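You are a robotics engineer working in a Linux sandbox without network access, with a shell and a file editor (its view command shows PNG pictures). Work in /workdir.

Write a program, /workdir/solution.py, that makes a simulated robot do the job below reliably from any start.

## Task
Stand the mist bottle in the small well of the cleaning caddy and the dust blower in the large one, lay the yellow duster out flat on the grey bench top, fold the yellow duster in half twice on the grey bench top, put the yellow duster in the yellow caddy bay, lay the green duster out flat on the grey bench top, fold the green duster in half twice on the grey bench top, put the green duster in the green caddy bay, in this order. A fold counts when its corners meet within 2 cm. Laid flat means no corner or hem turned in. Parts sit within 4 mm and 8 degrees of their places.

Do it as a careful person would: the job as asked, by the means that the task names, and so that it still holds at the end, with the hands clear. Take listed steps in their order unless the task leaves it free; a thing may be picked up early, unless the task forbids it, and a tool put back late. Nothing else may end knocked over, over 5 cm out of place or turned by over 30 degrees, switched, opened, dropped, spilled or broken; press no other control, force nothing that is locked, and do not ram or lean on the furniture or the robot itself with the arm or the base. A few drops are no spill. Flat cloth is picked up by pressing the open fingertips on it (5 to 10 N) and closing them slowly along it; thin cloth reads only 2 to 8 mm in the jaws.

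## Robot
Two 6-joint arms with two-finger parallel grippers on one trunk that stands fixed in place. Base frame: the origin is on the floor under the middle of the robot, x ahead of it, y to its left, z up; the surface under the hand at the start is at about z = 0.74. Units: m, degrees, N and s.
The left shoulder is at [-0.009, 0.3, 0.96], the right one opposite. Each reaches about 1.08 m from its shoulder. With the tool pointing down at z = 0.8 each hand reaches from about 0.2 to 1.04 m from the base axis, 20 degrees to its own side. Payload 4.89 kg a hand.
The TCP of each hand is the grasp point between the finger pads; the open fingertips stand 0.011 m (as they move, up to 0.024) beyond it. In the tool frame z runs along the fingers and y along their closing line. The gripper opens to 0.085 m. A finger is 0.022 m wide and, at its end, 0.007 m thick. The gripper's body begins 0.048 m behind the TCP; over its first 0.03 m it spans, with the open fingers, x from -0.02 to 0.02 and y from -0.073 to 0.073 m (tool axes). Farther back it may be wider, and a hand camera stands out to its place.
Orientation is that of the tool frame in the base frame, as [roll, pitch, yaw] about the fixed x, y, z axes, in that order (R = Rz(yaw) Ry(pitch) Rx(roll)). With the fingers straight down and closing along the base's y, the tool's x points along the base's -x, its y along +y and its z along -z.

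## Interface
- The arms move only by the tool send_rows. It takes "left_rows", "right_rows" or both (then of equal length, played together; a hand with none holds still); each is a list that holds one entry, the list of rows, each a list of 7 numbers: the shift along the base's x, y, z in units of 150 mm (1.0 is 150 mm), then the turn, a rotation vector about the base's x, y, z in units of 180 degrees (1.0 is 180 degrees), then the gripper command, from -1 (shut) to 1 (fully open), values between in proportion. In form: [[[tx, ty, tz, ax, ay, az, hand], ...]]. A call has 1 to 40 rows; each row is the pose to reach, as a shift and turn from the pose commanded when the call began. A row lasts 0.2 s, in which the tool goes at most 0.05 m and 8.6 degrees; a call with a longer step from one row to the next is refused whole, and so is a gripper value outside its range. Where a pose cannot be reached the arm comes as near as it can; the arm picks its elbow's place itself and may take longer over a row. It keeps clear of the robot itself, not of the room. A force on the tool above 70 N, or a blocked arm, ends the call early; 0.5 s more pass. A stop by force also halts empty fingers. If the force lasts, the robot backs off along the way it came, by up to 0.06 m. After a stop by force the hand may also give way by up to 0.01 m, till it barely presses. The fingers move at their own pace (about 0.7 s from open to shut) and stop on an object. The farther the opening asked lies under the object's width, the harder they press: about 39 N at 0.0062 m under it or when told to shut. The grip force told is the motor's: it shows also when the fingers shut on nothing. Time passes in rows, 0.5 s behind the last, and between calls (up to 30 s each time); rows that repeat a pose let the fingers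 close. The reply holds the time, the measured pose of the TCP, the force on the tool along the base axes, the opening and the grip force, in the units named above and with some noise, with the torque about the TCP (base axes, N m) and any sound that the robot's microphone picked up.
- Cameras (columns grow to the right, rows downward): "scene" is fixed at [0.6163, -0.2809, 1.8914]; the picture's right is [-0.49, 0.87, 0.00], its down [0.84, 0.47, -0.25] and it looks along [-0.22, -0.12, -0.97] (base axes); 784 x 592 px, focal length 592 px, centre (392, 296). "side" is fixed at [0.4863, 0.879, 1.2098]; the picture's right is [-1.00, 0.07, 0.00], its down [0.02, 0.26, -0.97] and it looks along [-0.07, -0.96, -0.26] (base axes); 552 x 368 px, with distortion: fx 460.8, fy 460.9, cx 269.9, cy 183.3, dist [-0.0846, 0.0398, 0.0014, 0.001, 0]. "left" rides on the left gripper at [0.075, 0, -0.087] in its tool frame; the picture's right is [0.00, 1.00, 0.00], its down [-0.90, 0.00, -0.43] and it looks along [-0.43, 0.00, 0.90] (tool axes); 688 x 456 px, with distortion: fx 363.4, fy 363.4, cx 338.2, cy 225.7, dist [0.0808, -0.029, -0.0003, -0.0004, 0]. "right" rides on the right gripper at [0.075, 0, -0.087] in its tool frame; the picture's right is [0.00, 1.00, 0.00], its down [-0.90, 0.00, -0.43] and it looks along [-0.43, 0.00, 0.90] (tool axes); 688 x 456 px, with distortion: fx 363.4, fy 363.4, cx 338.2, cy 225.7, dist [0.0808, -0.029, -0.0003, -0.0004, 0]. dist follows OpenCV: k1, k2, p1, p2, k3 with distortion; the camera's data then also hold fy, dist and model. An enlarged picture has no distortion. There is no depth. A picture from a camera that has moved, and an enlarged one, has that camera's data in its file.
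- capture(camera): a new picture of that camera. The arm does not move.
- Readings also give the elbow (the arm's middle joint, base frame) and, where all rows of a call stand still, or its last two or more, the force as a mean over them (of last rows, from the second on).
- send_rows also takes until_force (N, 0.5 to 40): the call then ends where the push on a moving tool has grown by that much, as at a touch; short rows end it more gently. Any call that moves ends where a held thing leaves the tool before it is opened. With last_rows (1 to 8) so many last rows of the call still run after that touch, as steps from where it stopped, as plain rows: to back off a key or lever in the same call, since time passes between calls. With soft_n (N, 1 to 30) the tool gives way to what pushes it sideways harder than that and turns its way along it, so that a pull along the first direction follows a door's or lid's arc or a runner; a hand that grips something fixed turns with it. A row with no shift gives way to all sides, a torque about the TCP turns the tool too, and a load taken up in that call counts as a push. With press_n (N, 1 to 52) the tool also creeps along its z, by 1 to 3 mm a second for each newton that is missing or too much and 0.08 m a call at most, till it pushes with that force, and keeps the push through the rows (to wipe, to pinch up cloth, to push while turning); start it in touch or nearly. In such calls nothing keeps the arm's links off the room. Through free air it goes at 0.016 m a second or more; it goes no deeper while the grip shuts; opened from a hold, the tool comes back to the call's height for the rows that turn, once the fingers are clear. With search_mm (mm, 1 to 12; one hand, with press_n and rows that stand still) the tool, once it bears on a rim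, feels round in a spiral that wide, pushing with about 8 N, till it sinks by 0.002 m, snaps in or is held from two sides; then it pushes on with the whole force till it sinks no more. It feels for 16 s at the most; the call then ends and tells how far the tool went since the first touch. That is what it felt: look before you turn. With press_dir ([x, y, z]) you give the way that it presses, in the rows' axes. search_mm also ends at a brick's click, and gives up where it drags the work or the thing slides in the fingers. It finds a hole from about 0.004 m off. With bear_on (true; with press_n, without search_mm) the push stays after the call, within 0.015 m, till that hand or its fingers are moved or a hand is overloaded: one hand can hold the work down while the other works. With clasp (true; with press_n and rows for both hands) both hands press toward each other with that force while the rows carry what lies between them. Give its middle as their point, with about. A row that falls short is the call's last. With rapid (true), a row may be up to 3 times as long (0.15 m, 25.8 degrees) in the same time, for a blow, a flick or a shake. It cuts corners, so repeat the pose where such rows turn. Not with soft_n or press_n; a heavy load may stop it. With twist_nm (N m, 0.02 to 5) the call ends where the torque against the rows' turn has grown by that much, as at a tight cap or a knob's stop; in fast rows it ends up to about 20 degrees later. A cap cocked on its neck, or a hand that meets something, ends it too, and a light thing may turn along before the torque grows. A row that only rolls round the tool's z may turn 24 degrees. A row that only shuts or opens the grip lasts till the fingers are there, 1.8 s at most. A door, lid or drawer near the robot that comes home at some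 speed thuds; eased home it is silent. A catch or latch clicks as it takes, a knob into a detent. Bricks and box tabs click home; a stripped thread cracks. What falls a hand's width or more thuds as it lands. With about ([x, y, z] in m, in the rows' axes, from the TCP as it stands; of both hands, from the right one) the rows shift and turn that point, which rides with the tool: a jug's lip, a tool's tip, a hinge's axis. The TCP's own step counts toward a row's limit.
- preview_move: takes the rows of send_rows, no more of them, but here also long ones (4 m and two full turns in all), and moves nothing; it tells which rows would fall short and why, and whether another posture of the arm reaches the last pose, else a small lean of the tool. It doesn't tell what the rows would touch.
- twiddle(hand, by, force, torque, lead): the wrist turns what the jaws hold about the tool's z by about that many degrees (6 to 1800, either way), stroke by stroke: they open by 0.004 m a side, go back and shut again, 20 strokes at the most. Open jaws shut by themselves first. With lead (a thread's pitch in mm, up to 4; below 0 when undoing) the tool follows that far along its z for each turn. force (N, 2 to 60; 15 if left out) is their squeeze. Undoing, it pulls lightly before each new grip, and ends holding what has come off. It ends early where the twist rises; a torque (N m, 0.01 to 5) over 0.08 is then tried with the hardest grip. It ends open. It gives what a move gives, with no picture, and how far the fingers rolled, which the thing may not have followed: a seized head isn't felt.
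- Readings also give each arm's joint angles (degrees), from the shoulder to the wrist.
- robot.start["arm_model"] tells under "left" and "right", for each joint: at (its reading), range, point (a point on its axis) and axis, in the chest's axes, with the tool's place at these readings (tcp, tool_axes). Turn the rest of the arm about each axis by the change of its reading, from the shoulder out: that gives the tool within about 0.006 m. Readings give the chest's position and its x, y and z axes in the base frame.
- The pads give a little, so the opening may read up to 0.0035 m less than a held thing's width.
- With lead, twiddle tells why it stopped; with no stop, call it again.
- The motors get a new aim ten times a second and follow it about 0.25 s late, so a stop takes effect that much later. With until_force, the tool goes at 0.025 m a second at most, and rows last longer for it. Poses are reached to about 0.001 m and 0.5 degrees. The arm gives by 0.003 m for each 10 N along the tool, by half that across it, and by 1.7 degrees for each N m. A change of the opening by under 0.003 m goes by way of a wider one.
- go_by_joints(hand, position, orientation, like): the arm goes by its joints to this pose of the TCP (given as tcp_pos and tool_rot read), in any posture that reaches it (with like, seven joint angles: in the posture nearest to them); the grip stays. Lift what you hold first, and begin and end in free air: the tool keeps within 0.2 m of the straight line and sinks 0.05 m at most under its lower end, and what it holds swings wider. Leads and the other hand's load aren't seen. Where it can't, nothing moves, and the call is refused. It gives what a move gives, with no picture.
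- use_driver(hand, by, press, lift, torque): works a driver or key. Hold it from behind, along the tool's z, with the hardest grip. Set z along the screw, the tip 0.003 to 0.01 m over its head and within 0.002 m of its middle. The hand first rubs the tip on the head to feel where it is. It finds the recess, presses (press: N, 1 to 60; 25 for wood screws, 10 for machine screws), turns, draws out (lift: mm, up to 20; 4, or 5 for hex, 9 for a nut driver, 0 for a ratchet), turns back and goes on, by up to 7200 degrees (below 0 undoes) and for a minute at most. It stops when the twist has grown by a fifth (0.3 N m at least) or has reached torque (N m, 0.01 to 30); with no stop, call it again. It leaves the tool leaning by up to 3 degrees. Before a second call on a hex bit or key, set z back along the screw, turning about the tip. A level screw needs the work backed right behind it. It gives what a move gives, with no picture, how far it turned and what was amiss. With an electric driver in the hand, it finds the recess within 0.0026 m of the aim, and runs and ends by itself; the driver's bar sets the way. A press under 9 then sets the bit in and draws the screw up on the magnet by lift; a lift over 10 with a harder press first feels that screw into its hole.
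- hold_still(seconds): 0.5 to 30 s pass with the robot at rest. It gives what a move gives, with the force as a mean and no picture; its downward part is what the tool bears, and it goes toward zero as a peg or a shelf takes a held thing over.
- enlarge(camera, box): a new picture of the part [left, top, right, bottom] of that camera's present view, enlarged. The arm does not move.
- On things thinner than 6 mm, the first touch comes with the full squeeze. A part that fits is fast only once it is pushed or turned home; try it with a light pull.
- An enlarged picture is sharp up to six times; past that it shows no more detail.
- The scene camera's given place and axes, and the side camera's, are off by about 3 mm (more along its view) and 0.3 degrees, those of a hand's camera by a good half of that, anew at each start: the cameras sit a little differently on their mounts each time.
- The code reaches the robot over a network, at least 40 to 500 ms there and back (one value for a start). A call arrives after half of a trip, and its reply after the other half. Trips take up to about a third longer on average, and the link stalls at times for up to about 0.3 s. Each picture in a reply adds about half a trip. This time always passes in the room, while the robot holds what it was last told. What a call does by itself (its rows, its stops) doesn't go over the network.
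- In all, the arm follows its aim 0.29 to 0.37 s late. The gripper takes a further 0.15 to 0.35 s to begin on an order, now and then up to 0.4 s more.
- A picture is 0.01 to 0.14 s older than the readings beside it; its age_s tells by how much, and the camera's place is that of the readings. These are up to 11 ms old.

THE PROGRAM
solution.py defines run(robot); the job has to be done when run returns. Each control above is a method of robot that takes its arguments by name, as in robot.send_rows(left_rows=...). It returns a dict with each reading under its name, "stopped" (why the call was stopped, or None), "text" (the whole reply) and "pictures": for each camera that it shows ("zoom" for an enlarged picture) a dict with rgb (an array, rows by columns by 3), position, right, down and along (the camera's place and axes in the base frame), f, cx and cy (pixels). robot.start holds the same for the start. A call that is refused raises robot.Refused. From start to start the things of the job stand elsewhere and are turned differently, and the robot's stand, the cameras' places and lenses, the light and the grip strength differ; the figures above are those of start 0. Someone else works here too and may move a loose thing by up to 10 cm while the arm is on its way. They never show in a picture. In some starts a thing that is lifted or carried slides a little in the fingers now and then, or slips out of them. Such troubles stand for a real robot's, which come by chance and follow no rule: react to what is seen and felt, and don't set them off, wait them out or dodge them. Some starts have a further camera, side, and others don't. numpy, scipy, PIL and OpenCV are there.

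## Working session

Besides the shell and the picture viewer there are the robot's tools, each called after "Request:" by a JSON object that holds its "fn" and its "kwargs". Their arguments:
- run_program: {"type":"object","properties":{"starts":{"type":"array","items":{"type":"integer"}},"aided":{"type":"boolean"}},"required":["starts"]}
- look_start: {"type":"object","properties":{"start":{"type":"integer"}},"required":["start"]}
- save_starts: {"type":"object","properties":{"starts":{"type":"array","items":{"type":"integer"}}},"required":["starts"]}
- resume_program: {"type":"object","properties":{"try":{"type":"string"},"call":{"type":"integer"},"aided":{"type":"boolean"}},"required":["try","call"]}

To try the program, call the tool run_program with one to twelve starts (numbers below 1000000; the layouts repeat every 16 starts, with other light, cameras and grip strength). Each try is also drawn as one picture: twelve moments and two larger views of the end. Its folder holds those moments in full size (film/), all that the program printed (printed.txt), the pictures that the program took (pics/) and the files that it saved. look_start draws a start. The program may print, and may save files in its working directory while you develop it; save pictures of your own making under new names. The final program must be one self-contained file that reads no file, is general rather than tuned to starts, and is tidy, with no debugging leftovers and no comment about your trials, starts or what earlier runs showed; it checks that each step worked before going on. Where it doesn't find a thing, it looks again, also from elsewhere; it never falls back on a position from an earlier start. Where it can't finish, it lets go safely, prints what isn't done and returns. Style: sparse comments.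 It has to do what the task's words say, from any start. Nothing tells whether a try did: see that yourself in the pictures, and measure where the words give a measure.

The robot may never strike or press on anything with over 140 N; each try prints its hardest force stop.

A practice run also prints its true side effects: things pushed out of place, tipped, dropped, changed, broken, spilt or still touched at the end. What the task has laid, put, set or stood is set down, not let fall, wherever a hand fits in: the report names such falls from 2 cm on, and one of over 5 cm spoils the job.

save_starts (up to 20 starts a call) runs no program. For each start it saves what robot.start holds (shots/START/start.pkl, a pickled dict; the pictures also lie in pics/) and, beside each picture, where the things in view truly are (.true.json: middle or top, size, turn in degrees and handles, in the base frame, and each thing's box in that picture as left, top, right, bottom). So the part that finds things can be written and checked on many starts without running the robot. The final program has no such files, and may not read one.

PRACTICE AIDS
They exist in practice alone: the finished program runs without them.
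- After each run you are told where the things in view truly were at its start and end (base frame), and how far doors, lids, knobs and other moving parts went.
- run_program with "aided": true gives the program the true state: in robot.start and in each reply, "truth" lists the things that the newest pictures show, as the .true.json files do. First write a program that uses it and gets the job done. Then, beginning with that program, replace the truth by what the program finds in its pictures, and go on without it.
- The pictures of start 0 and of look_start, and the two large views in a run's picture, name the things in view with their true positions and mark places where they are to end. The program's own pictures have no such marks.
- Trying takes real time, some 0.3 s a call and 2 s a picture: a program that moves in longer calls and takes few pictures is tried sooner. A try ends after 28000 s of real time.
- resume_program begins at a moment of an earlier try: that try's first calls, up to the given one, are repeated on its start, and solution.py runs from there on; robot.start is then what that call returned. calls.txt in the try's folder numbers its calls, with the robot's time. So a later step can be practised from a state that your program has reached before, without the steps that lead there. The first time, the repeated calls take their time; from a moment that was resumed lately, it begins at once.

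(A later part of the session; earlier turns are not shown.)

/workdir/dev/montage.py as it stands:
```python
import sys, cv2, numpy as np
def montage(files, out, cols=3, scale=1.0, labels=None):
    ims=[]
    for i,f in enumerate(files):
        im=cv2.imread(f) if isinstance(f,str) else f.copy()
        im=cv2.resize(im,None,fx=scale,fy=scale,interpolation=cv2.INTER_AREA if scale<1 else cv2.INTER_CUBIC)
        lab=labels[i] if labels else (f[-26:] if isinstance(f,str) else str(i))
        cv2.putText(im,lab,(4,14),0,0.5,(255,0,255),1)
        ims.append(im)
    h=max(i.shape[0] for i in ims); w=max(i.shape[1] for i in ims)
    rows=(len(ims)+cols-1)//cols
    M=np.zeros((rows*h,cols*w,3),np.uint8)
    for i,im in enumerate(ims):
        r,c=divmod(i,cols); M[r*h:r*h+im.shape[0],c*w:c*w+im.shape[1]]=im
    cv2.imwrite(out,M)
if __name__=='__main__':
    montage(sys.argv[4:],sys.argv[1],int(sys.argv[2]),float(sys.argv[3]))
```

View /tmp/m0.png

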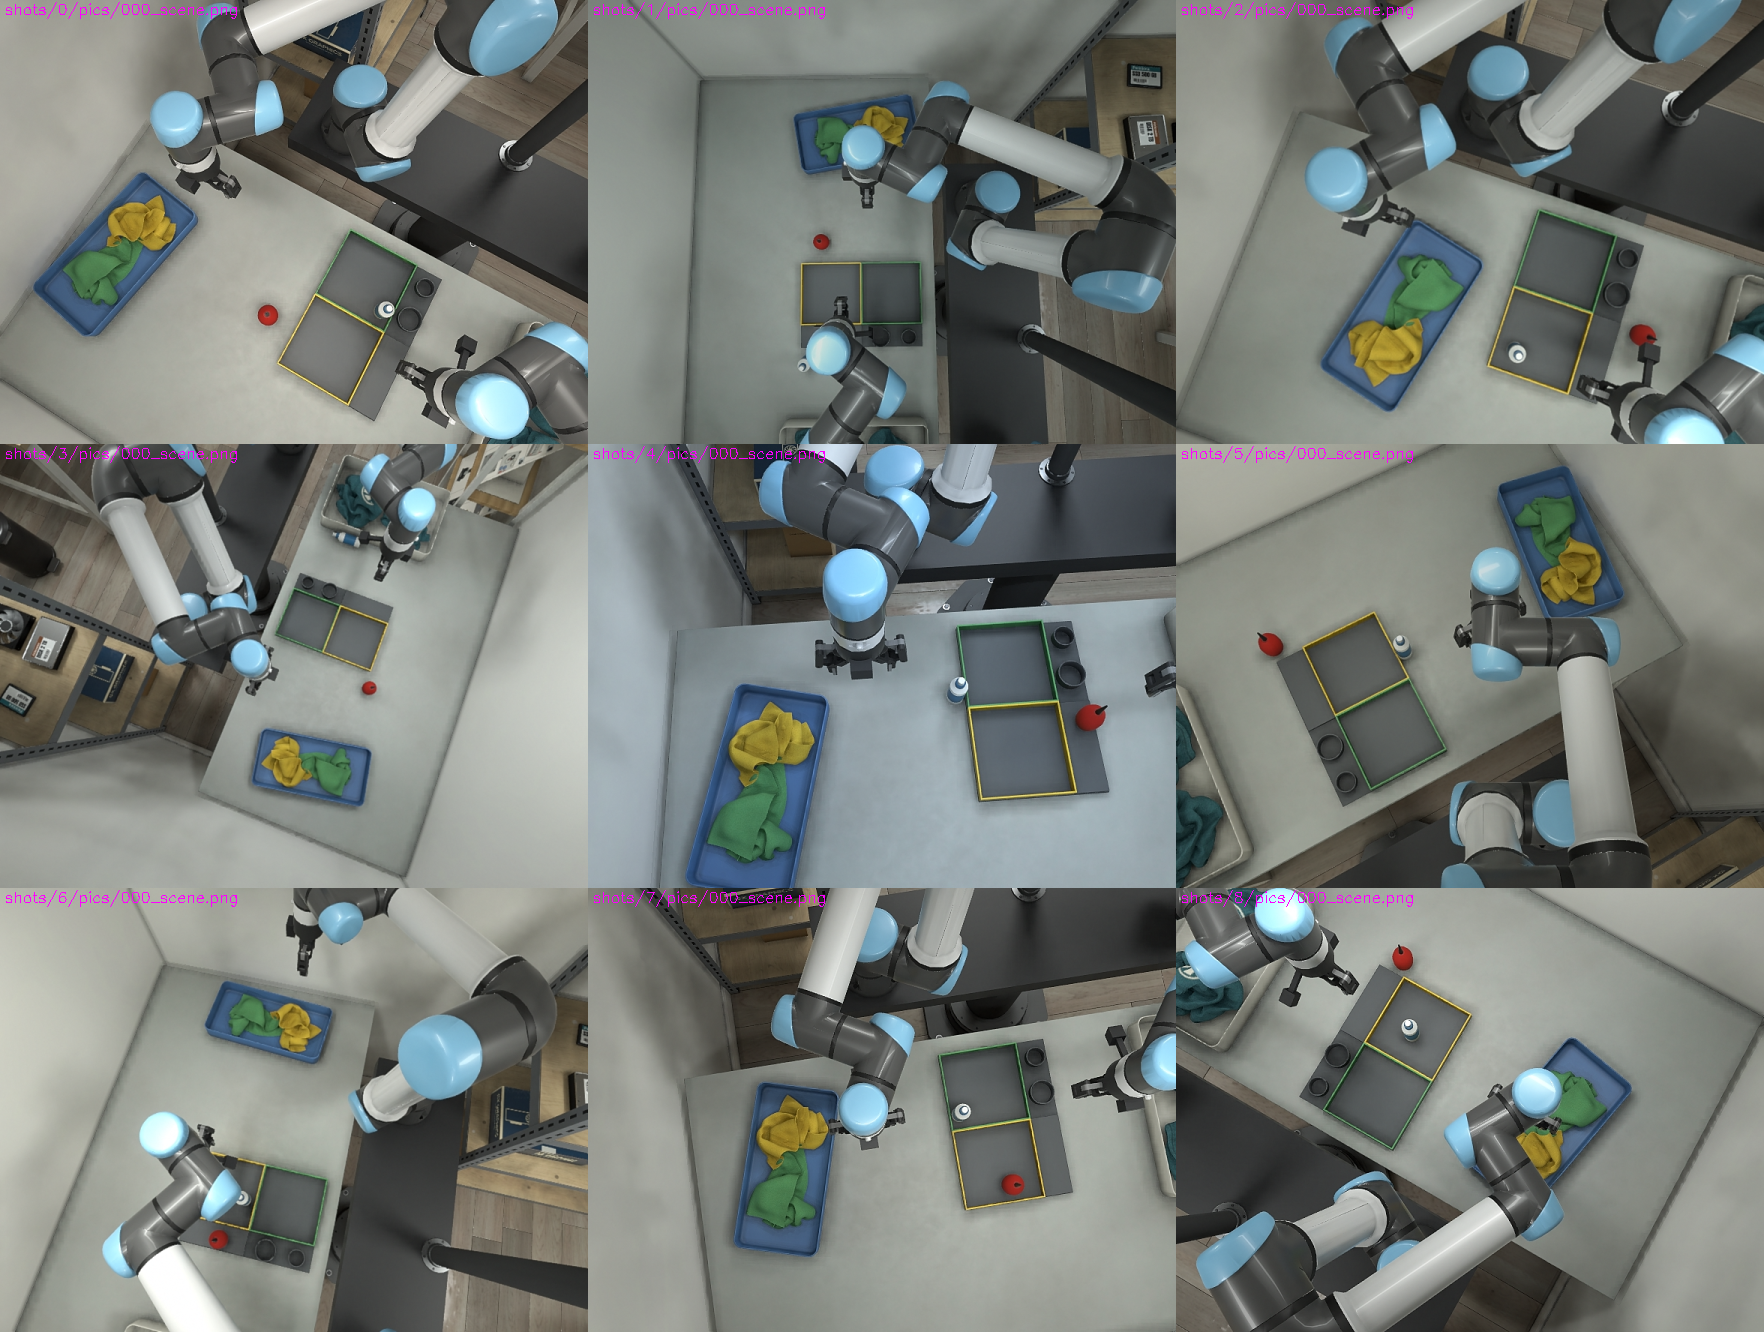

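View /tmp/m1.png

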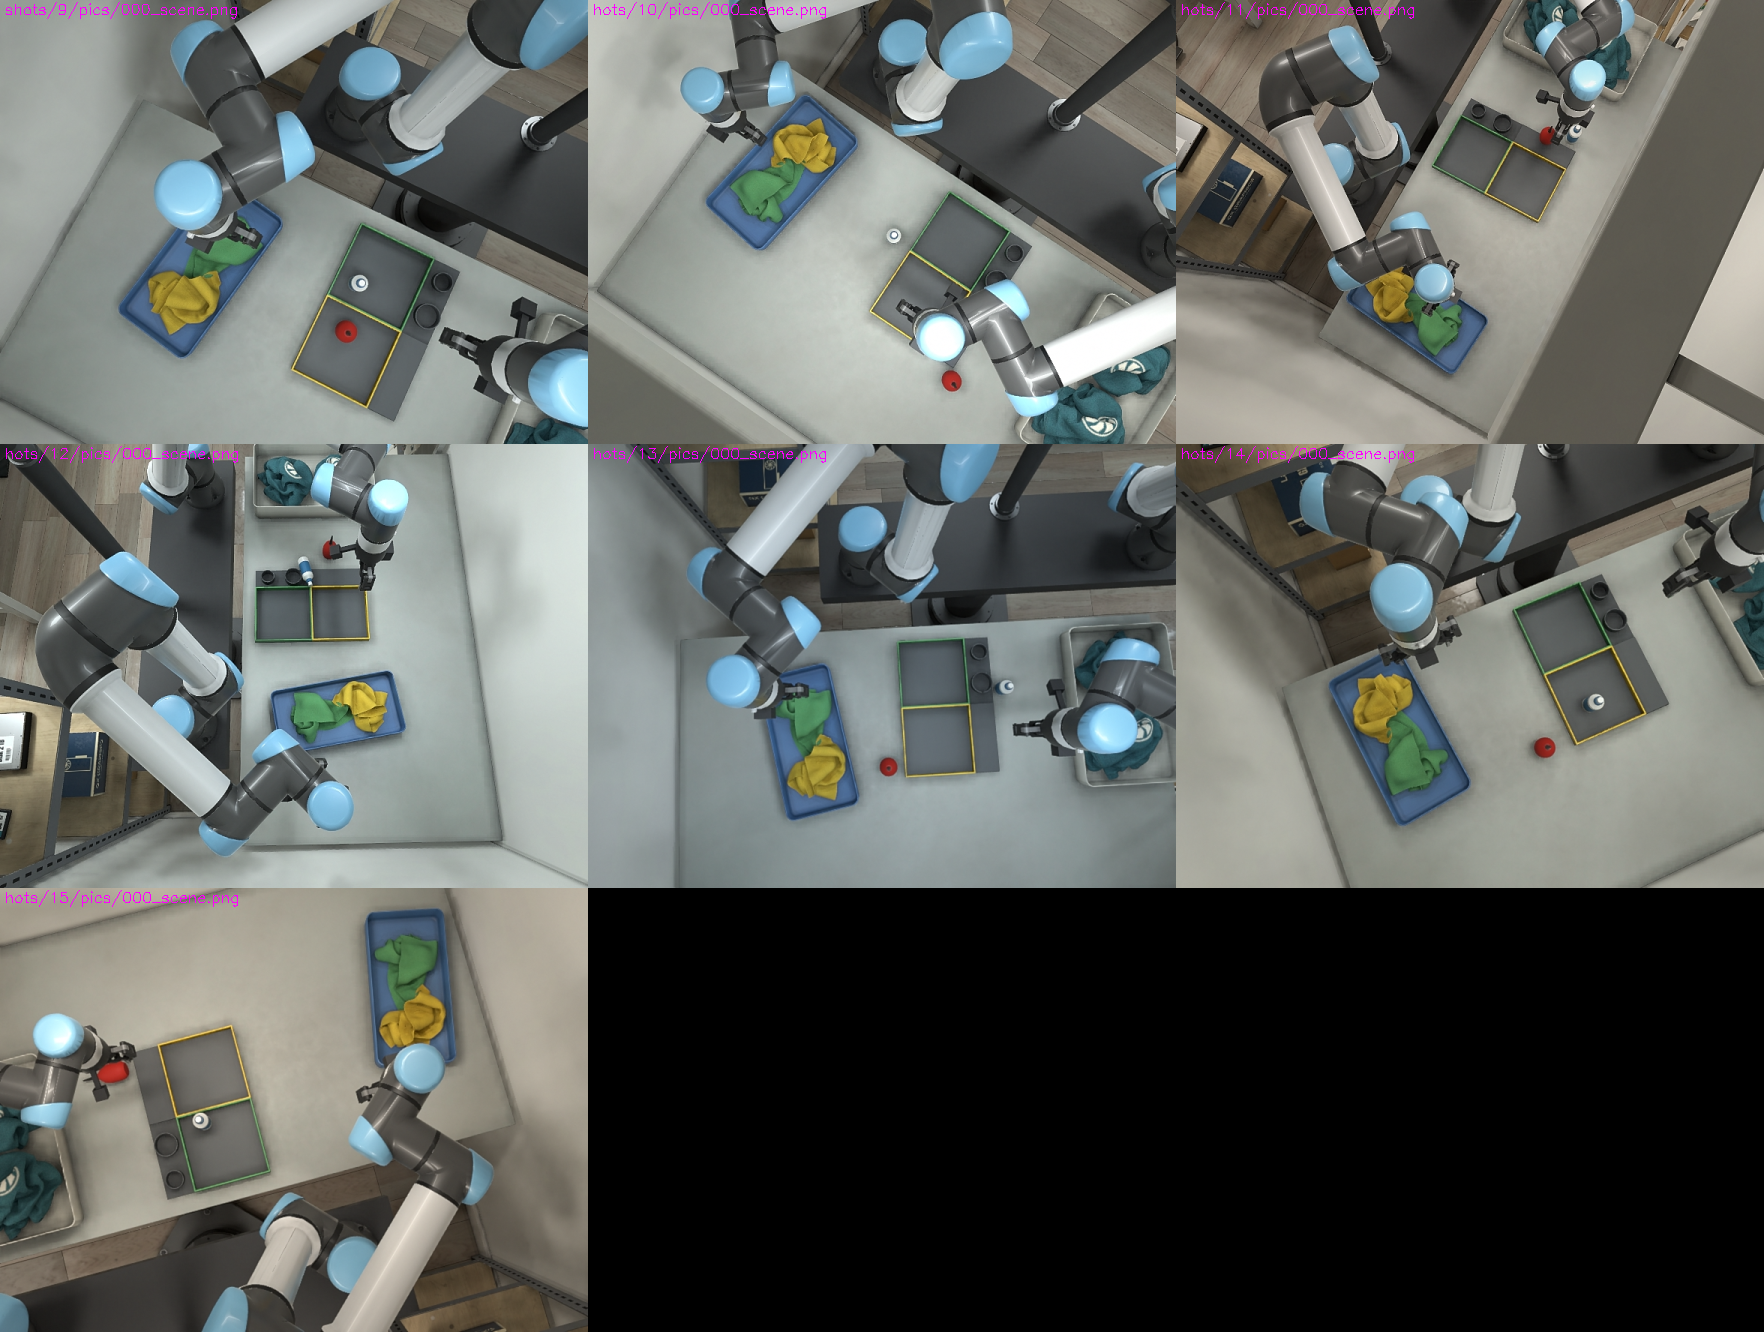

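```bash
cd /workdir; cat > solution.py <<'E'
import numpy as np, time, os, sys
def run(robot):
    print(os.getcwd(), os.listdir('.'), sys.version, os.cpu_count())
    print([a for a in dir(robot) if not a.startswith('_')])
    t=time.time()
    r=robot.enlarge(camera='scene',box=[30,220,280,460]); print(time.time()-t, r['text'], {k:{a:b for a,b in v.items() if a!='rgb'} for k,v in r['pictures'].items()}, r['pictures']['zoom']['rgb'].shape)
    r=robot.enlarge(camera='scene',box=[470,340,610,460]); print(time.time()-t)
    rows=[[0,0.3*i,0.1*i,0,0,0,1] for i in range(1,9)]
    r=robot.send_rows(left_rows=[rows]); print(time.time()-t, r['text'], list(r['pictures']), list(r))
    rows=[[0.1*i,-0.15*i,0,0,0,0,1] for i in range(1,9)]
    r=robot.send_rows(right_rows=[rows]); print(time.time()-t, r['text'], list(r['pictures']))
    r=robot.capture(camera='right'); print(time.time()-t, r['text'])
    r=robot.hold_still(seconds=10); print(time.time()-t, r['text'])
    r=robot.preview_move(right_rows=[[[3,3,-1.5,0,0,0,1]]]); print(time.time()-t, r)
    r=robot.preview_move(right_rows=[[[2,3,-1.5,0,0,0,1]]]); print(time.time()-t, r)
E
```

```text
(no output)
```

Request:
{"fn": "run_program", "kwargs": {"starts": [0], "aided": true}}

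```text
start 0: the program ran to its end; ended at 17 s after 8 calls; force stops 0; side effects: none; picture: runs/002_start0/film.png
truly, at the start (base frame, m): mist bottle middle [0.444, -0.123, 0.8], turned -54.0 degrees; dust blower middle [0.593, -0.365, 0.799], turned -172.0 degrees; yellow duster middle [0.555, -0.772, 0.765]; grey bench top top [0.648, -0.227, 0.74], turned -90.0 degrees; yellow caddy bay top [0.585, -0.192, 0.744], turned -90.0 degrees; green duster middle [0.712, -0.797, 0.762]; green caddy bay top [0.392, -0.192, 0.744], turned -90.0 degrees; cleaning caddy middle [0.488, -0.155, 0.753], turned -90.0 degrees; cloth tub middle [0.644, -0.78, 0.765], turned -99.0 degrees; teal t-shirt middle [0.607, 0.325, 0.774]; wash basket middle [0.51, 0.332, 0.775], turned -90.0 degrees
truly, at the end (base frame, m): mist bottle middle [0.444, -0.123, 0.8], turned -54.0 degrees; dust blower middle [0.593, -0.365, 0.799], turned -172.0 degrees; yellow duster middle [0.555, -0.772, 0.765]; grey bench top top [0.648, -0.227, 0.74], turned -90.0 degrees; yellow caddy bay top [0.585, -0.192, 0.744], turned -90.0 degrees; green duster middle [0.712, -0.797, 0.762]; green caddy bay top [0.392, -0.192, 0.744], turned -90.0 degrees; cloth tub middle [0.644, -0.78, 0.765], turned -99.0 degrees; teal t-shirt middle [0.607, 0.325, 0.774]; wash basket middle [0.51, 0.332, 0.775], turned -90.0 degrees; teal t-shirt middle [0.413, 0.34, 0.774]
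882, 0.761], [0.764, -0.722, 0.757]], 'top_z': 0.796}, {'name': 'green caddy bay', 'top': [0.392, -0.192, 0.744], 'size': [0.188, 0.186], 'yaw': -90.0}, {'name': 'cloth tub', 'centre': [0.644, -0.78, 0.765], 'size': [0.2, 0.4, 0.05], 'yaw': -99.0, 'tilt': 0, 'foot_top_z': [0.74, 0.79]}, {'name': 'teal t-shirt', 'centre': [0.607, 0.325, 0.774], 'corners': [[0.512, 0.304, 0.746], [0.639, 0.219, 0.75], [0.723, 0.284, 0.754], [0.602, 0.446, 0.757]], 'top_z': 0.843}, {'name': 'wash basket', 'centre': [0.51, 0.332, 0.775], 'size': [0.28, 0.44, 0.07], 'yaw': -90.0, 'tilt': 0, 'foot_top_z': [0.74, 0.81]}, {'name': 'teal t-shirt', 'centre': [0.413, 0.34, 0.774], 'corners': [[0.297, 0.381, 0.754], [0.417, 0.219, 0.757], [0.507, 0.36, 0.746], [0.381, 0.446, 0.75]], 'top_z': 0.843}], 'pictures': {}}
11.066189050674438 {'stopped': None, 'text': 'every row is in reach', 'every row is in reach': '', 'truth': [{'name': 'mist bottle', 'centre': [0.444, -0.123, 0.8], 'size': [0.037, 0.037, 0.113], 'yaw': -54.0, 'tilt': 0, 'foot_top_z': [0.744, 0.857]}, {'name': 'dust blower', 'centre': [0.593, -0.365, 0.799], 'size': [0.05, 0.05, 0.118], 'yaw': -172.0, 'tilt': 0, 'foot_top_z': [0.74, 0.858]}, {'name': 'yellow duster', 'centre': [0.555, -0.772, 0.765], 'corners': [[0.461, -0.781, 0.749], [0.555, -0.851, 0.763], [0.646, -0.816, 0.771], [0.553, -0.68, 0.765]], 'top_z': 0.822}, {'name': 'grey bench top', 'top': [0.648, -0.227, 0.74], 'size': [1.385, 0.78], 'yaw': -90.0}, {'name': 'yellow caddy bay', 'top': [0.585, -0.192, 0.744], 'size': [0.188, 0.186], 'yaw': -90.0}, {'name': 'green duster', 'centre': [0.712, -0.797, 0.762], 'corners': [[0.581, -0.75, 0.771], [0.591, -0.79, 0.771], [0.752, -0.882, 0.761], [0.764, -0.722, 0.757]], 'top_z': 0.796}, {'name': 'green caddy bay', 'top': [0.392, -0.192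, 0.744], 'size': [0.188, 0.186], 'yaw': -90.0}, {'name': 'cloth tub', 'centre': [0.644, -0.78, 0.765], 'size': [0.2, 0.4, 0.05], 'yaw': -99.0, 'tilt': 0, 'foot_top_z': [0.74, 0.79]}, {'name': 'teal t-shirt', 'centre': [0.607, 0.325, 0.774], 'corners': [[0.512, 0.304, 0.746], [0.639, 0.219, 0.75], [0.723, 0.284, 0.754], [0.602, 0.446, 0.757]], 'top_z': 0.843}, {'name': 'wash basket', 'centre': [0.51, 0.332, 0.775], 'size': [0.28, 0.44, 0.07], 'yaw': -90.0, 'tilt': 0, 'foot_top_z': [0.74, 0.81]}, {'name': 'teal t-shirt', 'centre': [0.413, 0.34, 0.774], 'corners': [[0.297, 0.381, 0.754], [0.417, 0.219, 0.757], [0.507, 0.36, 0.746], [0.381, 0.446, 0.75]], 'top_z': 0.843}], 'pictures': {}}
```

```bash
cd /workdir; ls -R runs | head -60; cut -c1-900 runs/002_start0/printed.txt | head -90; cat runs/002_start0/calls.txt | cut -c1-300
```

```text
runs:
002_start0

runs/002_start0:
calls.txt
film
film.png
pics
printed.txt
solution.py

runs/002_start0/film:
00_0s.png
01_0s.png
02_6s.png
03_6s.png
04_6s.png
05_6s.png
06_16s.png
07_16s.png
08_16s.png
09_16s.png
10_17s.png
11_17s.png

runs/002_start0/pics:
000_left.json
000_left.png
000_right.json
000_right.png
000_scene.json
000_scene.png
000_side.json
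000_side.png
001_zoom.json
001_zoom.png
002_zoom.json
002_zoom.png
006_right.json
006_right.png
/workdir/runs/002_start0 ['.link', 'solution.py', 'printed.txt', 'pics'] 3.13.15 (main, Aug  5 2026, 12:25:43) [GCC 15.3.0] 2
['Refused', 'start']
1.0360746383666992 2.47 times; it has an f, cx and cy of its own {'zoom': {'position': array([ 0.6163, -0.2809,  1.8914]), 'right': array([-0.4899,  0.8718,  0.    ]), 'down': array([ 0.8434,  0.474 , -0.2532]), 'along': array([-0.2207, -0.124 , -0.9674]), 'f': 1461.5, 'cx': 966.9, 'cy': 187.5, 'age_s': 0.045}} (592, 784, 3)
1.9196467399597168
3.350973129272461 time_s: 3.0
left_tcp_pos: [0.5582, 0.3366, 1.1375]
left_tool_rot: [-179.8, 0.1, -180.0]
left_force: [-0.1, -0.2, 0.0]
left_moment: [0.01, -0.01, -0.04]
left_grip_width: 0.0854
left_finger_force: 0.0
left_joint angles: [-6.0, -0.7, 0.0, 91.5, 90.8, 89.8, -5.9]
left_elbow: [0.055, 0.4158, 1.3838]
right_tcp_pos: [0.4232, -0.5858, 1.0244]
right_tool_rot: [-179.9, 0.0, -179.9]
right_force: [-0.6, 0.2, -0.2]
right_moment: [0.0, 0.05, 0.02]
right_grip_width: 0.0852
right_finger_force: 0.0
right_joint angles: [-44.1, -13.8, 0.0, 119.6, 105.8, 90.0, -44.2]
right_elbow: [-0.007, -0.3419, 1.3729]
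left joints allow a turn about the tool's z of: [170.0, -180.0]
chest position: [0.0001, 0.0, 0.9599]
chest axes: [[1.0, 0.0001, 0.0], [-0.0001, 1.0, 0.0], [0.0, 0.0, 1.0]] [] ['stopped', 'text', 'time_s', 'left_tcp_pos', 'left_tool_rot', 'left_force', 'left_moment', 'left_grip_width', 'left_finger_force', 'left_joint angles', 'left_elbow', 'right_tcp_pos', 'right_tool_rot', 'right_force', 'right_moment', 'right_grip_width', 'right_finger_force', 'right_joint angles', 'right_elbow', "left joints allow a turn about the tool's z of", 'chest position', 'chest axes', 'truth', 'pictures']
4.785114765167236 time_s: 5.4
left_tcp_pos: [0.5591, 0.337, 1.1377]
left_tool_rot: [180.0, 0.0, 180.0]
left_force: [0.1, 0.4, -0.1]
left_moment: [0.02, 0.01, 0.02]
left_grip_width: 0.0854
left_finger_force: 0.1
left_joint angles: [-5.9, -0.6, 0.0, 91.3, 90.8, 90.0, -5.9]
left_elbow: [0.0579, 0.4133, 1.3854]
right_tcp_pos: [0.5412, -0.7653, 1.0242]
right_tool_rot: [-180.0, 0.0, -179.9]
right_force: [-0.8, 0.7, -0.8]
right_moment: [-0.01, 0.01, 0.0]
right_grip_width: 0.0852
right_finger_force: 0.1
right_joint angles: [-48.7, 13.6, 0.0, 92.2, 105.8, 90.0, -48.8]
right_elbow: [0.1321, -0.4913, 1.3752]
right joints allow a turn about the tool's z of: [220.0, -120.0]
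chest position: [0.0002, 0.0, 0.9599]
chest axes: [[1.0, 0.0, 0.0], [0.0, 1.0, 0.0], [0.0, 0.0, 1.0]] []
6.0266900062561035 taken
10.431715250015259 time_s: 16.4
left_tcp_pos: [0.559, 0.337, 1.1377]
left_tool_rot: [180.0, 0.0, 180.0]
left_force: [-0.6, -0.1, -0.5]
left_mean force: [0.0, -0.06, 0.01]
left_moment: [-0.03, 0.02, 0.02]
left_grip_width: 0.0854
left_finger_force: 0.0
left_joint angles: [-5.9, -0.6, 0.0, 91.3, 90.8, 90.0, -5.9]
left_elbow: [0.0579, 0.4133, 1.3854]
right_tcp_pos: [0.5411, -0.7654, 1.0238]
right_tool_rot: [-179.9, 0.0, -179.9]
right_force: [-0.2, 0.1, 0.4]
right_mean force: [0.02, -0.01, 0.05]
right_moment: [0.03, 0.02, -0.02]
right_grip_width: 0.0852
right_finger_force: 0.1
right_joint angles: [-48.7, 13.6, 0.0, 92.4, 106.0, 90.0, -48.8]
right_elbow: [0.1305, -0.4913, 1.3735]
chest position: [0.0001, 0.0, 0.9599]
chest axes: [[1.0, 0.0, 0.0], [0.0, 1.0, 0.0], [0.0, 0.0, 1.0]]
10.852562427520752 {'stopped': None, 'text': 'right hand would fall short: row 1 (row 1: joint 3 at its end (1 is at the shoulder); short by 0.024 m and 0.0 degrees; no clear posture reaches the last pose from here; it does with the tool turned by [21.0, -21.0, 0.0] degrees about the base axes)', 'right hand would fall short': 'row 1 (row 1: joint 3 at its end (1 is at the shoulder); short by 0.024 m and 0.0 degrees; no clear posture reaches the last pose from here; it does with the tool turned by [21.0, -21.0, 0.0] degrees about the base axes)', 'truth': [{'name': 'mist bottle', 'centre': [0.444, -0.123, 0.8], 'size': [0.037, 0.037, 0.113], 'yaw': -54.0, 'tilt': 0, 'foot_top_z': [0.744, 0.857]}, {'name': 'dust blower', 'centre': [0.593, -0.365, 0.799], 'size': [0.05, 0.05, 0.118], 'yaw': -172.0, 'tilt': 0, 'foot_top_z': [0.74, 0.858]}, {'name': 'yellow duster', 'centre': [0.555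, -0.772,
11.066189050674438 {'stopped': None, 'text': 'every row is in reach', 'every row is in reach': '', 'truth': [{'name': 'mist bottle', 'centre': [0.444, -0.123, 0.8], 'size': [0.037, 0.037, 0.113], 'yaw': -54.0, 'tilt': 0, 'foot_top_z': [0.744, 0.857]}, {'name': 'dust blower', 'centre': [0.593, -0.365, 0.799], 'size': [0.05, 0.05, 0.118], 'yaw': -172.0, 'tilt': 0, 'foot_top_z': [0.74, 0.858]}, {'name': 'yellow duster', 'centre': [0.555, -0.772, 0.765], 'corners': [[0.461, -0.781, 0.749], [0.555, -0.851, 0.763], [0.646, -0.816, 0.771], [0.553, -0.68, 0.765]], 'top_z': 0.822}, {'name': 'grey bench top', 'top': [0.648, -0.227, 0.74], 'size': [1.385, 0.78], 'yaw': -90.0}, {'name': 'yellow caddy bay', 'top': [0.585, -0.192, 0.744], 'size': [0.188, 0.186], 'yaw': -90.0}, {'name': 'green duster', 'centre': [0.712, -0.797, 0.762], 'corners': [[0.581, -0.75, 0.771], [0.591, -0.79, 0.771], [0.752, -
1 0.2 s enlarge
2 0.5 s enlarge
3 3.0 s send_rows
4 5.4 s send_rows
5 5.6 s capture
6 16.4 s hold_still
7 16.6 s preview_move
8 16.7 s preview_move
```

```bash
cd /workdir; python3 dev/montage.py /tmp/m.png 2 1 runs/002_start0/pics/00{1,2}_zoom.png runs/002_start0/pics/006_right.png runs/002_start0/film/11_17s.png
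```

```text
(no output)
```

View /tmp/m.png

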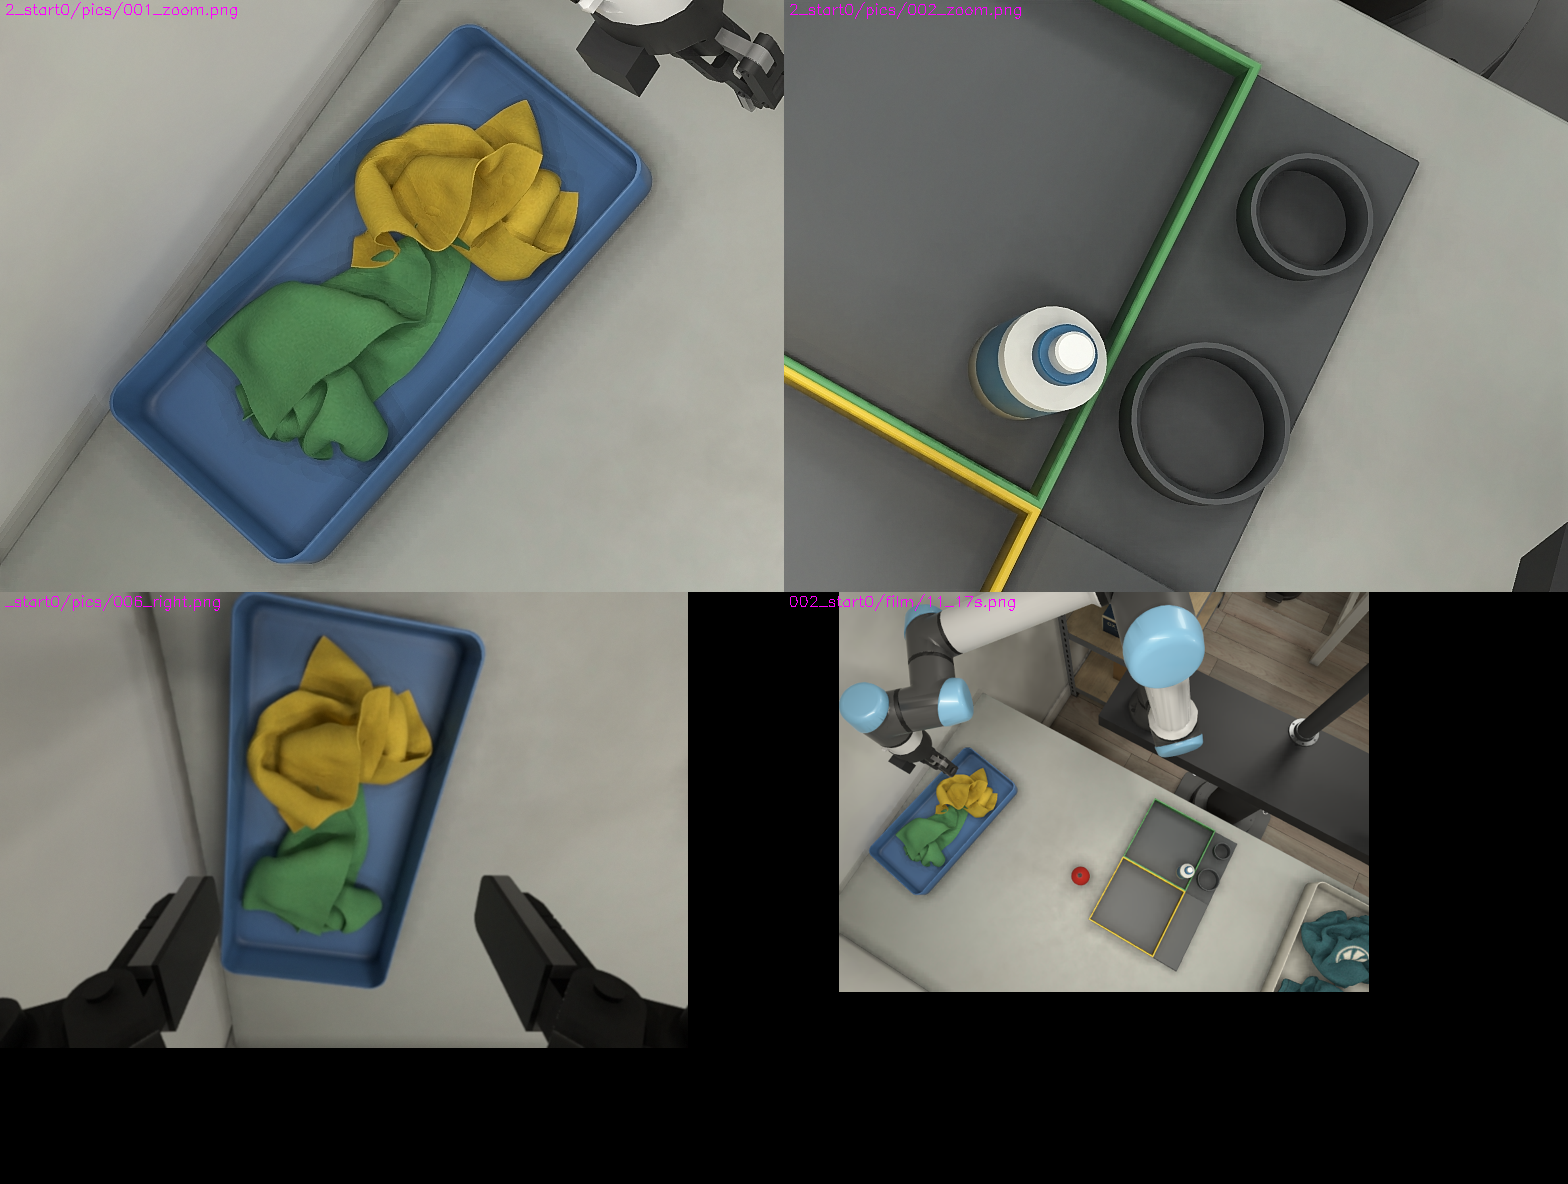

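View /workdir/runs/002_start0/film.png

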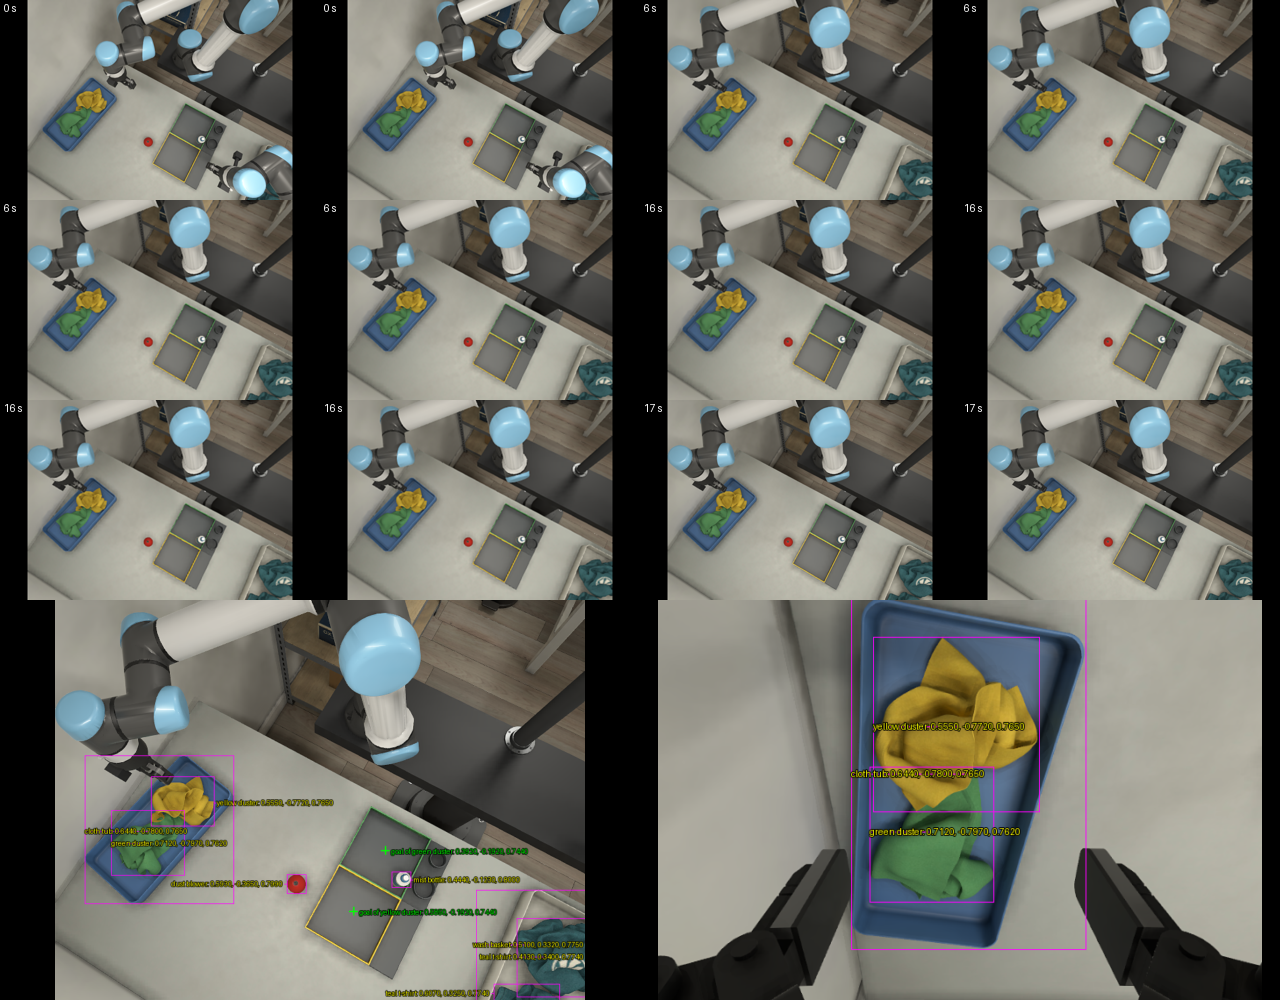

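```bash
cd /workdir; cat > dev/base.py <<'E'
import time
import numpy as np, cv2
from scipy.spatial.transform import Rotation as Rot, Slerp

DOWN = np.diag([-1.0, 1.0, -1.0])
def V(*a): return np.array(a, float)
def unit(v):
    v=np.asarray(v,float); return v/max(np.linalg.norm(v),1e-9)
def turn(axis, deg): return Rot.from_rotvec(unit(axis)*np.radians(deg)).as_matrix()
def down(yaw=0.0, lean=0.0, toward=None):
    R = turn([0,0,1], yaw) @ DOWN
    if lean:
        a = np.radians(yaw if toward is None else toward)
        R = turn([np.sin(a), -np.cos(a), 0], lean) @ R
    return R

class Cam:
    def __init__(s, d):
        s.rgb=d['rgb']; s.pos=np.array(d['position'],float)
        s.R=np.array([d['right'],d['down'],d['along']],float)
        s.K=np.array([[d['f'],0,d['cx']],[0,d.get('fy',d['f']),d['cy']],[0,0,1.0]])
        s.dist=np.array(d.get('dist',np.zeros(5)),float)
    def project(s,P):
        P=np.asarray(P,float); q=(P.reshape(-1,3)-s.pos)@s.R.T
        uv=cv2.projectPoints(q,np.zeros(3),np.zeros(3),s.K,s.dist)[0]
        return uv.reshape(P.shape[:-1]+(2,))
    def ray(s,uv):
        uv=np.asarray(uv,float)
        n=cv2.undistortPoints(uv.reshape(-1,1,2),s.K,s.dist).reshape(-1,2)
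        return (np.c_[n,np.ones(len(n))]@s.R).reshape(uv.shape[:-1]+(3,))
    def onto(s,uv,z):
        d=s.ray(uv); return s.pos+d*((z-s.pos[2])/d[...,2])[...,None]

class Bot:
    def __init__(s, robot):
        s.robot=robot; s.r=robot.start; s.t0=time.time()
        s.grip={h:float(np.clip(s.r[h+'_grip_width']/0.0425-1,-1,1)) for h in ('left','right')}
        for h in s.grip:
            if s.r[h+'_finger_force']>5: s.grip[h]=-1
        s.truth=robot.start.get('truth')
    def pos(s,h): return np.array(s.r[h+'_tcp_pos'])
    def rot(s,h): return Rot.from_euler('xyz',s.r[h+'_tool_rot'],degrees=True).as_matrix()
    def width(s,h): return s.r[h+'_grip_width']
    def _got(s,r):
        if 'truth' in r: s.truth=r['truth']
        if 'left_tcp_pos' in r: s.r=r
        if r['stopped']: print('   stopped:',r['stopped'])
        return r
    def thing(s,name):
        return next((t for t in s.truth if t['name']==name),None)
    def path(s, poses, **kw):
        """poses: {hand: [(p,R,g), ...]} one per row"""
        n=len(next(iter(poses.values())))
        base={h:(s.pos(h),s.rot(h)) for h in poses}
        for i in range(0,n,40):
            args={}
            for h,ps in poses.items():
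                p0,R0=base[h]
                args[h+'_rows']=[[ [*((p-p0)/0.15), *(Rot.from_matrix(R@R0.T).as_rotvec()/np.pi), g] for p,R,g in ps[i:i+40]]]
                args[h+'_rows']=[[[float(x) for x in row] for row in args[h+'_rows'][0]]]
                base[h]=ps[i:i+40][-1][:2]; s.grip[h]=ps[i:i+40][-1][2]
            r=s._got(s.robot.send_rows(**args,**kw))
            if r['stopped']: break
        return r
    def move(s, speed=0.22, hold=0, **kw):
        """left=/right= list of waypoints (p,R[,g]) (None keeps)"""
        ways={h:kw.pop(h) for h in ('left','right') if h in kw}
        cur={h:(s.pos(h),s.rot(h),s.grip[h]) for h in ways}
        out={h:[] for h in ways}
        for h in ways:
            if isinstance(ways[h],tuple): ways[h]=[ways[h]]
        for k in range(max(len(w) for w in ways.values())):
            nxt={}
            for h,w in ways.items():
                t=(tuple(w[k])+(None,)*3)[:3] if k<len(w) else (None,)*3
                nxt[h]=tuple(c if x is None else (np.asarray(x,float) if j<2 else x) for j,(x,c) in enumerate(zip(t,cur[h])))
            n=1
            for h in ways:
                n=max(n,np.linalg.norm(nxt[h][0]-cur[h][0])/(speed*0.2),np.degrees(Rot.from_matrix(nxt[h][1]@cur[h][1].T).magnitude())/8.0)
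            n=int(np.ceil(n))
            for h in ways:
                rv=Rot.from_matrix(nxt[h][1]@cur[h][1].T).as_rotvec()
                for i in range(1,n+1):
                    f=i/n
                    out[h].append((cur[h][0]+f*(nxt[h][0]-cur[h][0]),Rot.from_rotvec(rv*f).as_matrix()@cur[h][1],cur[h][2]+f*(nxt[h][2]-cur[h][2])))
            cur=nxt
        for h in ways: out[h]+= [out[h][-1]]*hold
        return s.path(out,**kw)
    def jaws(s,h,opening,rows=1,**kw):
        g=opening/0.0425-1; g0=s.grip[h]
        return s.path({h:[(s.pos(h),s.rot(h),float(np.clip(g0+(g-g0)*(i+1)/rows,-1,1))) for i in range(rows)]},**kw)
    def see(s,c): return Cam(s._got(s.robot.capture(camera=c))['pictures'][c])
    def zoom(s,c,box): return Cam(s._got(s.robot.enlarge(camera=c,box=[int(x) for x in box]))['pictures']['zoom'])
    def log(s,*a):
        print(f"[{s.r['time_s']:.1f}|{time.time()-s.t0:.0f}]",*a,flush=True)
    def state(s,h):
        r=s.r; return f"{h} {r[h+'_tcp_pos']} {r[h+'_tool_rot']} F{r[h+'_force']} w={r[h+'_grip_width']} ff={r[h+'_finger_force']}"
def G(w): return w/0.0425-1
E
cat > solution.py <<'E'
import sys; sys.path.insert(0,'/workdir/dev')
from base import *
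def run(robot):
    b=Bot(robot)
    def rep(tag):
        t=b.thing('yellow duster'); b.log(tag,b.state('right'), t and t['corners'], t and t['centre'])
    c=np.array(b.thing('yellow duster')['corners'][0]); m=np.array(b.thing('yellow duster')['centre'])
    p=c+unit((m-c)*V(1,1,0))*0.018
    b.move(left=[(V(.6,.25,1.15),None)],right=[(V(p[0],p[1],0.9),down(0),G(0.035))])
    b.move(right=[(V(p[0],p[1],0.785),None)])
    b.see('right'); rep('above')
    b.move(right=[(V(p[0],p[1],0.745),None)],until_force=4,speed=0.03); rep('touch')
    b.jaws('right',0,rows=8,press_n=7); rep('pinch')
    b.see('right')
    b.move(right=[(V(p[0],p[1],0.85),None),(V(p[0]+.05,p[1],1.25),None)],speed=0.15); rep('lift')
    b.see('right'); b.see('scene'); b.see('side'); rep('lift')
    b.move(right=[(V(0.6,-0.45,1.25),None)],left=[(V(.6,0.0,1.05),down(-90,55))]); 
    b.see('left'); b.see('side'); b.see('scene'); rep('hang')
    robot.hold_still(seconds=2); b.see('left');  rep('hang')
E
```

```text
(no output)
```

Request:
{"fn": "run_program", "kwargs": {"starts": [0], "aided": true}}

```text
start 0: the program ran to its end; ended at 19 s after 16 calls; force stops 0; side effects: none; picture: runs/003_start0/film.png
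truly, at the start (base frame, m): mist bottle middle [0.444, -0.123, 0.8], turned -54.0 degrees; dust blower middle [0.593, -0.365, 0.799], turned -172.0 degrees; yellow duster middle [0.555, -0.772, 0.765]; grey bench top top [0.648, -0.227, 0.74], turned -90.0 degrees; yellow caddy bay top [0.585, -0.192, 0.744], turned -90.0 degrees; green duster middle [0.712, -0.797, 0.762]; green caddy bay top [0.392, -0.192, 0.744], turned -90.0 degrees; cleaning caddy middle [0.488, -0.155, 0.753], turned -90.0 degrees; cloth tub middle [0.644, -0.78, 0.765], turned -99.0 degrees; teal t-shirt middle [0.607, 0.325, 0.774]; wash basket middle [0.51, 0.332, 0.775], turned -90.0 degrees
truly, at the end (base frame, m): mist bottle middle [0.444, -0.123, 0.8], turned -54.0 degrees; dust blower middle [0.593, -0.365, 0.799], turned -172.0 degrees; yellow duster middle [0.553, -0.772, 0.764]; grey bench top top [0.648, -0.227, 0.74], turned -90.0 degrees; yellow caddy bay top [0.585, -0.192, 0.744], turned -90.0 degrees; green duster middle [0.712, -0.797, 0.762]; green caddy bay top [0.392, -0.192, 0.744], turned -90.0 degrees; cleaning caddy middle [0.488, -0.155, 0.753], turned -90.0 degrees; teal t-shirt middle [0.607, 0.325, 0.774]
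[3.7|4] above right [0.4781, -0.7808, 0.7846] [180.0, 0.1, -179.9] F[0.5, -0.2, 0.7] w=0.0347 ff=0.0 [[0.461, -0.78, 0.746], [0.555, -0.851, 0.763], [0.646, -0.816, 0.771], [0.553, -0.68, 0.765]] [0.555, -0.772, 0.765]
   stopped: stopped in row 5 (right hand): the force on the tool changed by as much as was asked; the commanded pose now lies on the row's line, as far along as the tool got
[5.7|8] touch right [0.4796, -0.779, 0.7694] [180.0, 0.1, -179.9] F[0.2, -0.3, 1.5] w=0.0347 ff=0.3 [[0.46, -0.779, 0.745], [0.541, -0.847, 0.763], [0.646, -0.816, 0.771], [0.552, -0.68, 0.766]] [0.554, -0.772, 0.764]
[9.3|20] pinch right [0.4799, -0.7797, 0.7701] [-179.9, 0.3, -179.9] F[-0.3, -0.1, 6.5] w=0.0 ff=31.6 [[0.461, -0.784, 0.745], [0.541, -0.847, 0.764], [0.646, -0.815, 0.77], [0.552, -0.681, 0.766]] [0.554, -0.772, 0.765]
   stopped: stopped in row 3 (right hand): the held thing left the tool; the commanded pose is now the measured one
[10.8|24] lift right [0.4782, -0.7797, 0.792] [179.9, 0.2, -179.9] F[0.1, -0.3, -0.5] w=0.0 ff=31.6 [[0.455, -0.778, 0.745], [0.566, -0.853, 0.78], [0.646, -0.815, 0.77], [0.552, -0.681, 0.766]] [0.553, -0.772, 0.764]
[10.8|28] lift right [0.4782, -0.7797, 0.792] [179.9, 0.2, -179.9] F[0.1, -0.3, -0.5] w=0.0 ff=31.6 [[0.455, -0.778, 0.745], [0.566, -0.853, 0.78], [0.646, -0.815, 0.77], [0.552, -0.681, 0.766]] [0.553, -0.772, 0.764]
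[15.2|33] hang right [0.5999, -0.4511, 1.2498] [-179.9, 0.2, -179.9] F[0.3, -0.3, -0.4] w=0.0 ff=31.4 [[0.455, -0.778, 0.745], [0.566, -0.853, 0.78], [0.646, -0.815, 0.77], [0.552, -0.681, 0.766]] [0.553, -0.772, 0.764]
[15.2|36] hang right [0.5999, -0.4511, 1.2498] [-179.9, 0.2, -179.9] F[0.3, -0.3, -0.4] w=0.0 ff=31.4 [[0.455, -0.778, 0.745], [0.566, -0.853, 0.78], [0.646, -0.815, 0.77], [0.552, -0.681, 0.766]] [0.553, -0.772, 0.764]
```

```bash
cd /workdir; ls runs/003_start0/pics/*.png; python3 dev/montage.py /tmp/m.png 3 0.8 $(ls runs/003_start0/pics/*.png | grep -v 000_)
```

```text
runs/003_start0/pics/000_left.png
runs/003_start0/pics/000_right.png
runs/003_start0/pics/000_scene.png
runs/003_start0/pics/000_side.png
runs/003_start0/pics/003_right.png
runs/003_start0/pics/007_right.png
runs/003_start0/pics/010_right.png
runs/003_start0/pics/011_scene.png
runs/003_start0/pics/012_side.png
runs/003_start0/pics/014_left.png
runs/003_start0/pics/015_side.png
runs/003_start0/pics/016_scene.png
runs/003_start0/pics/018_left.png
```

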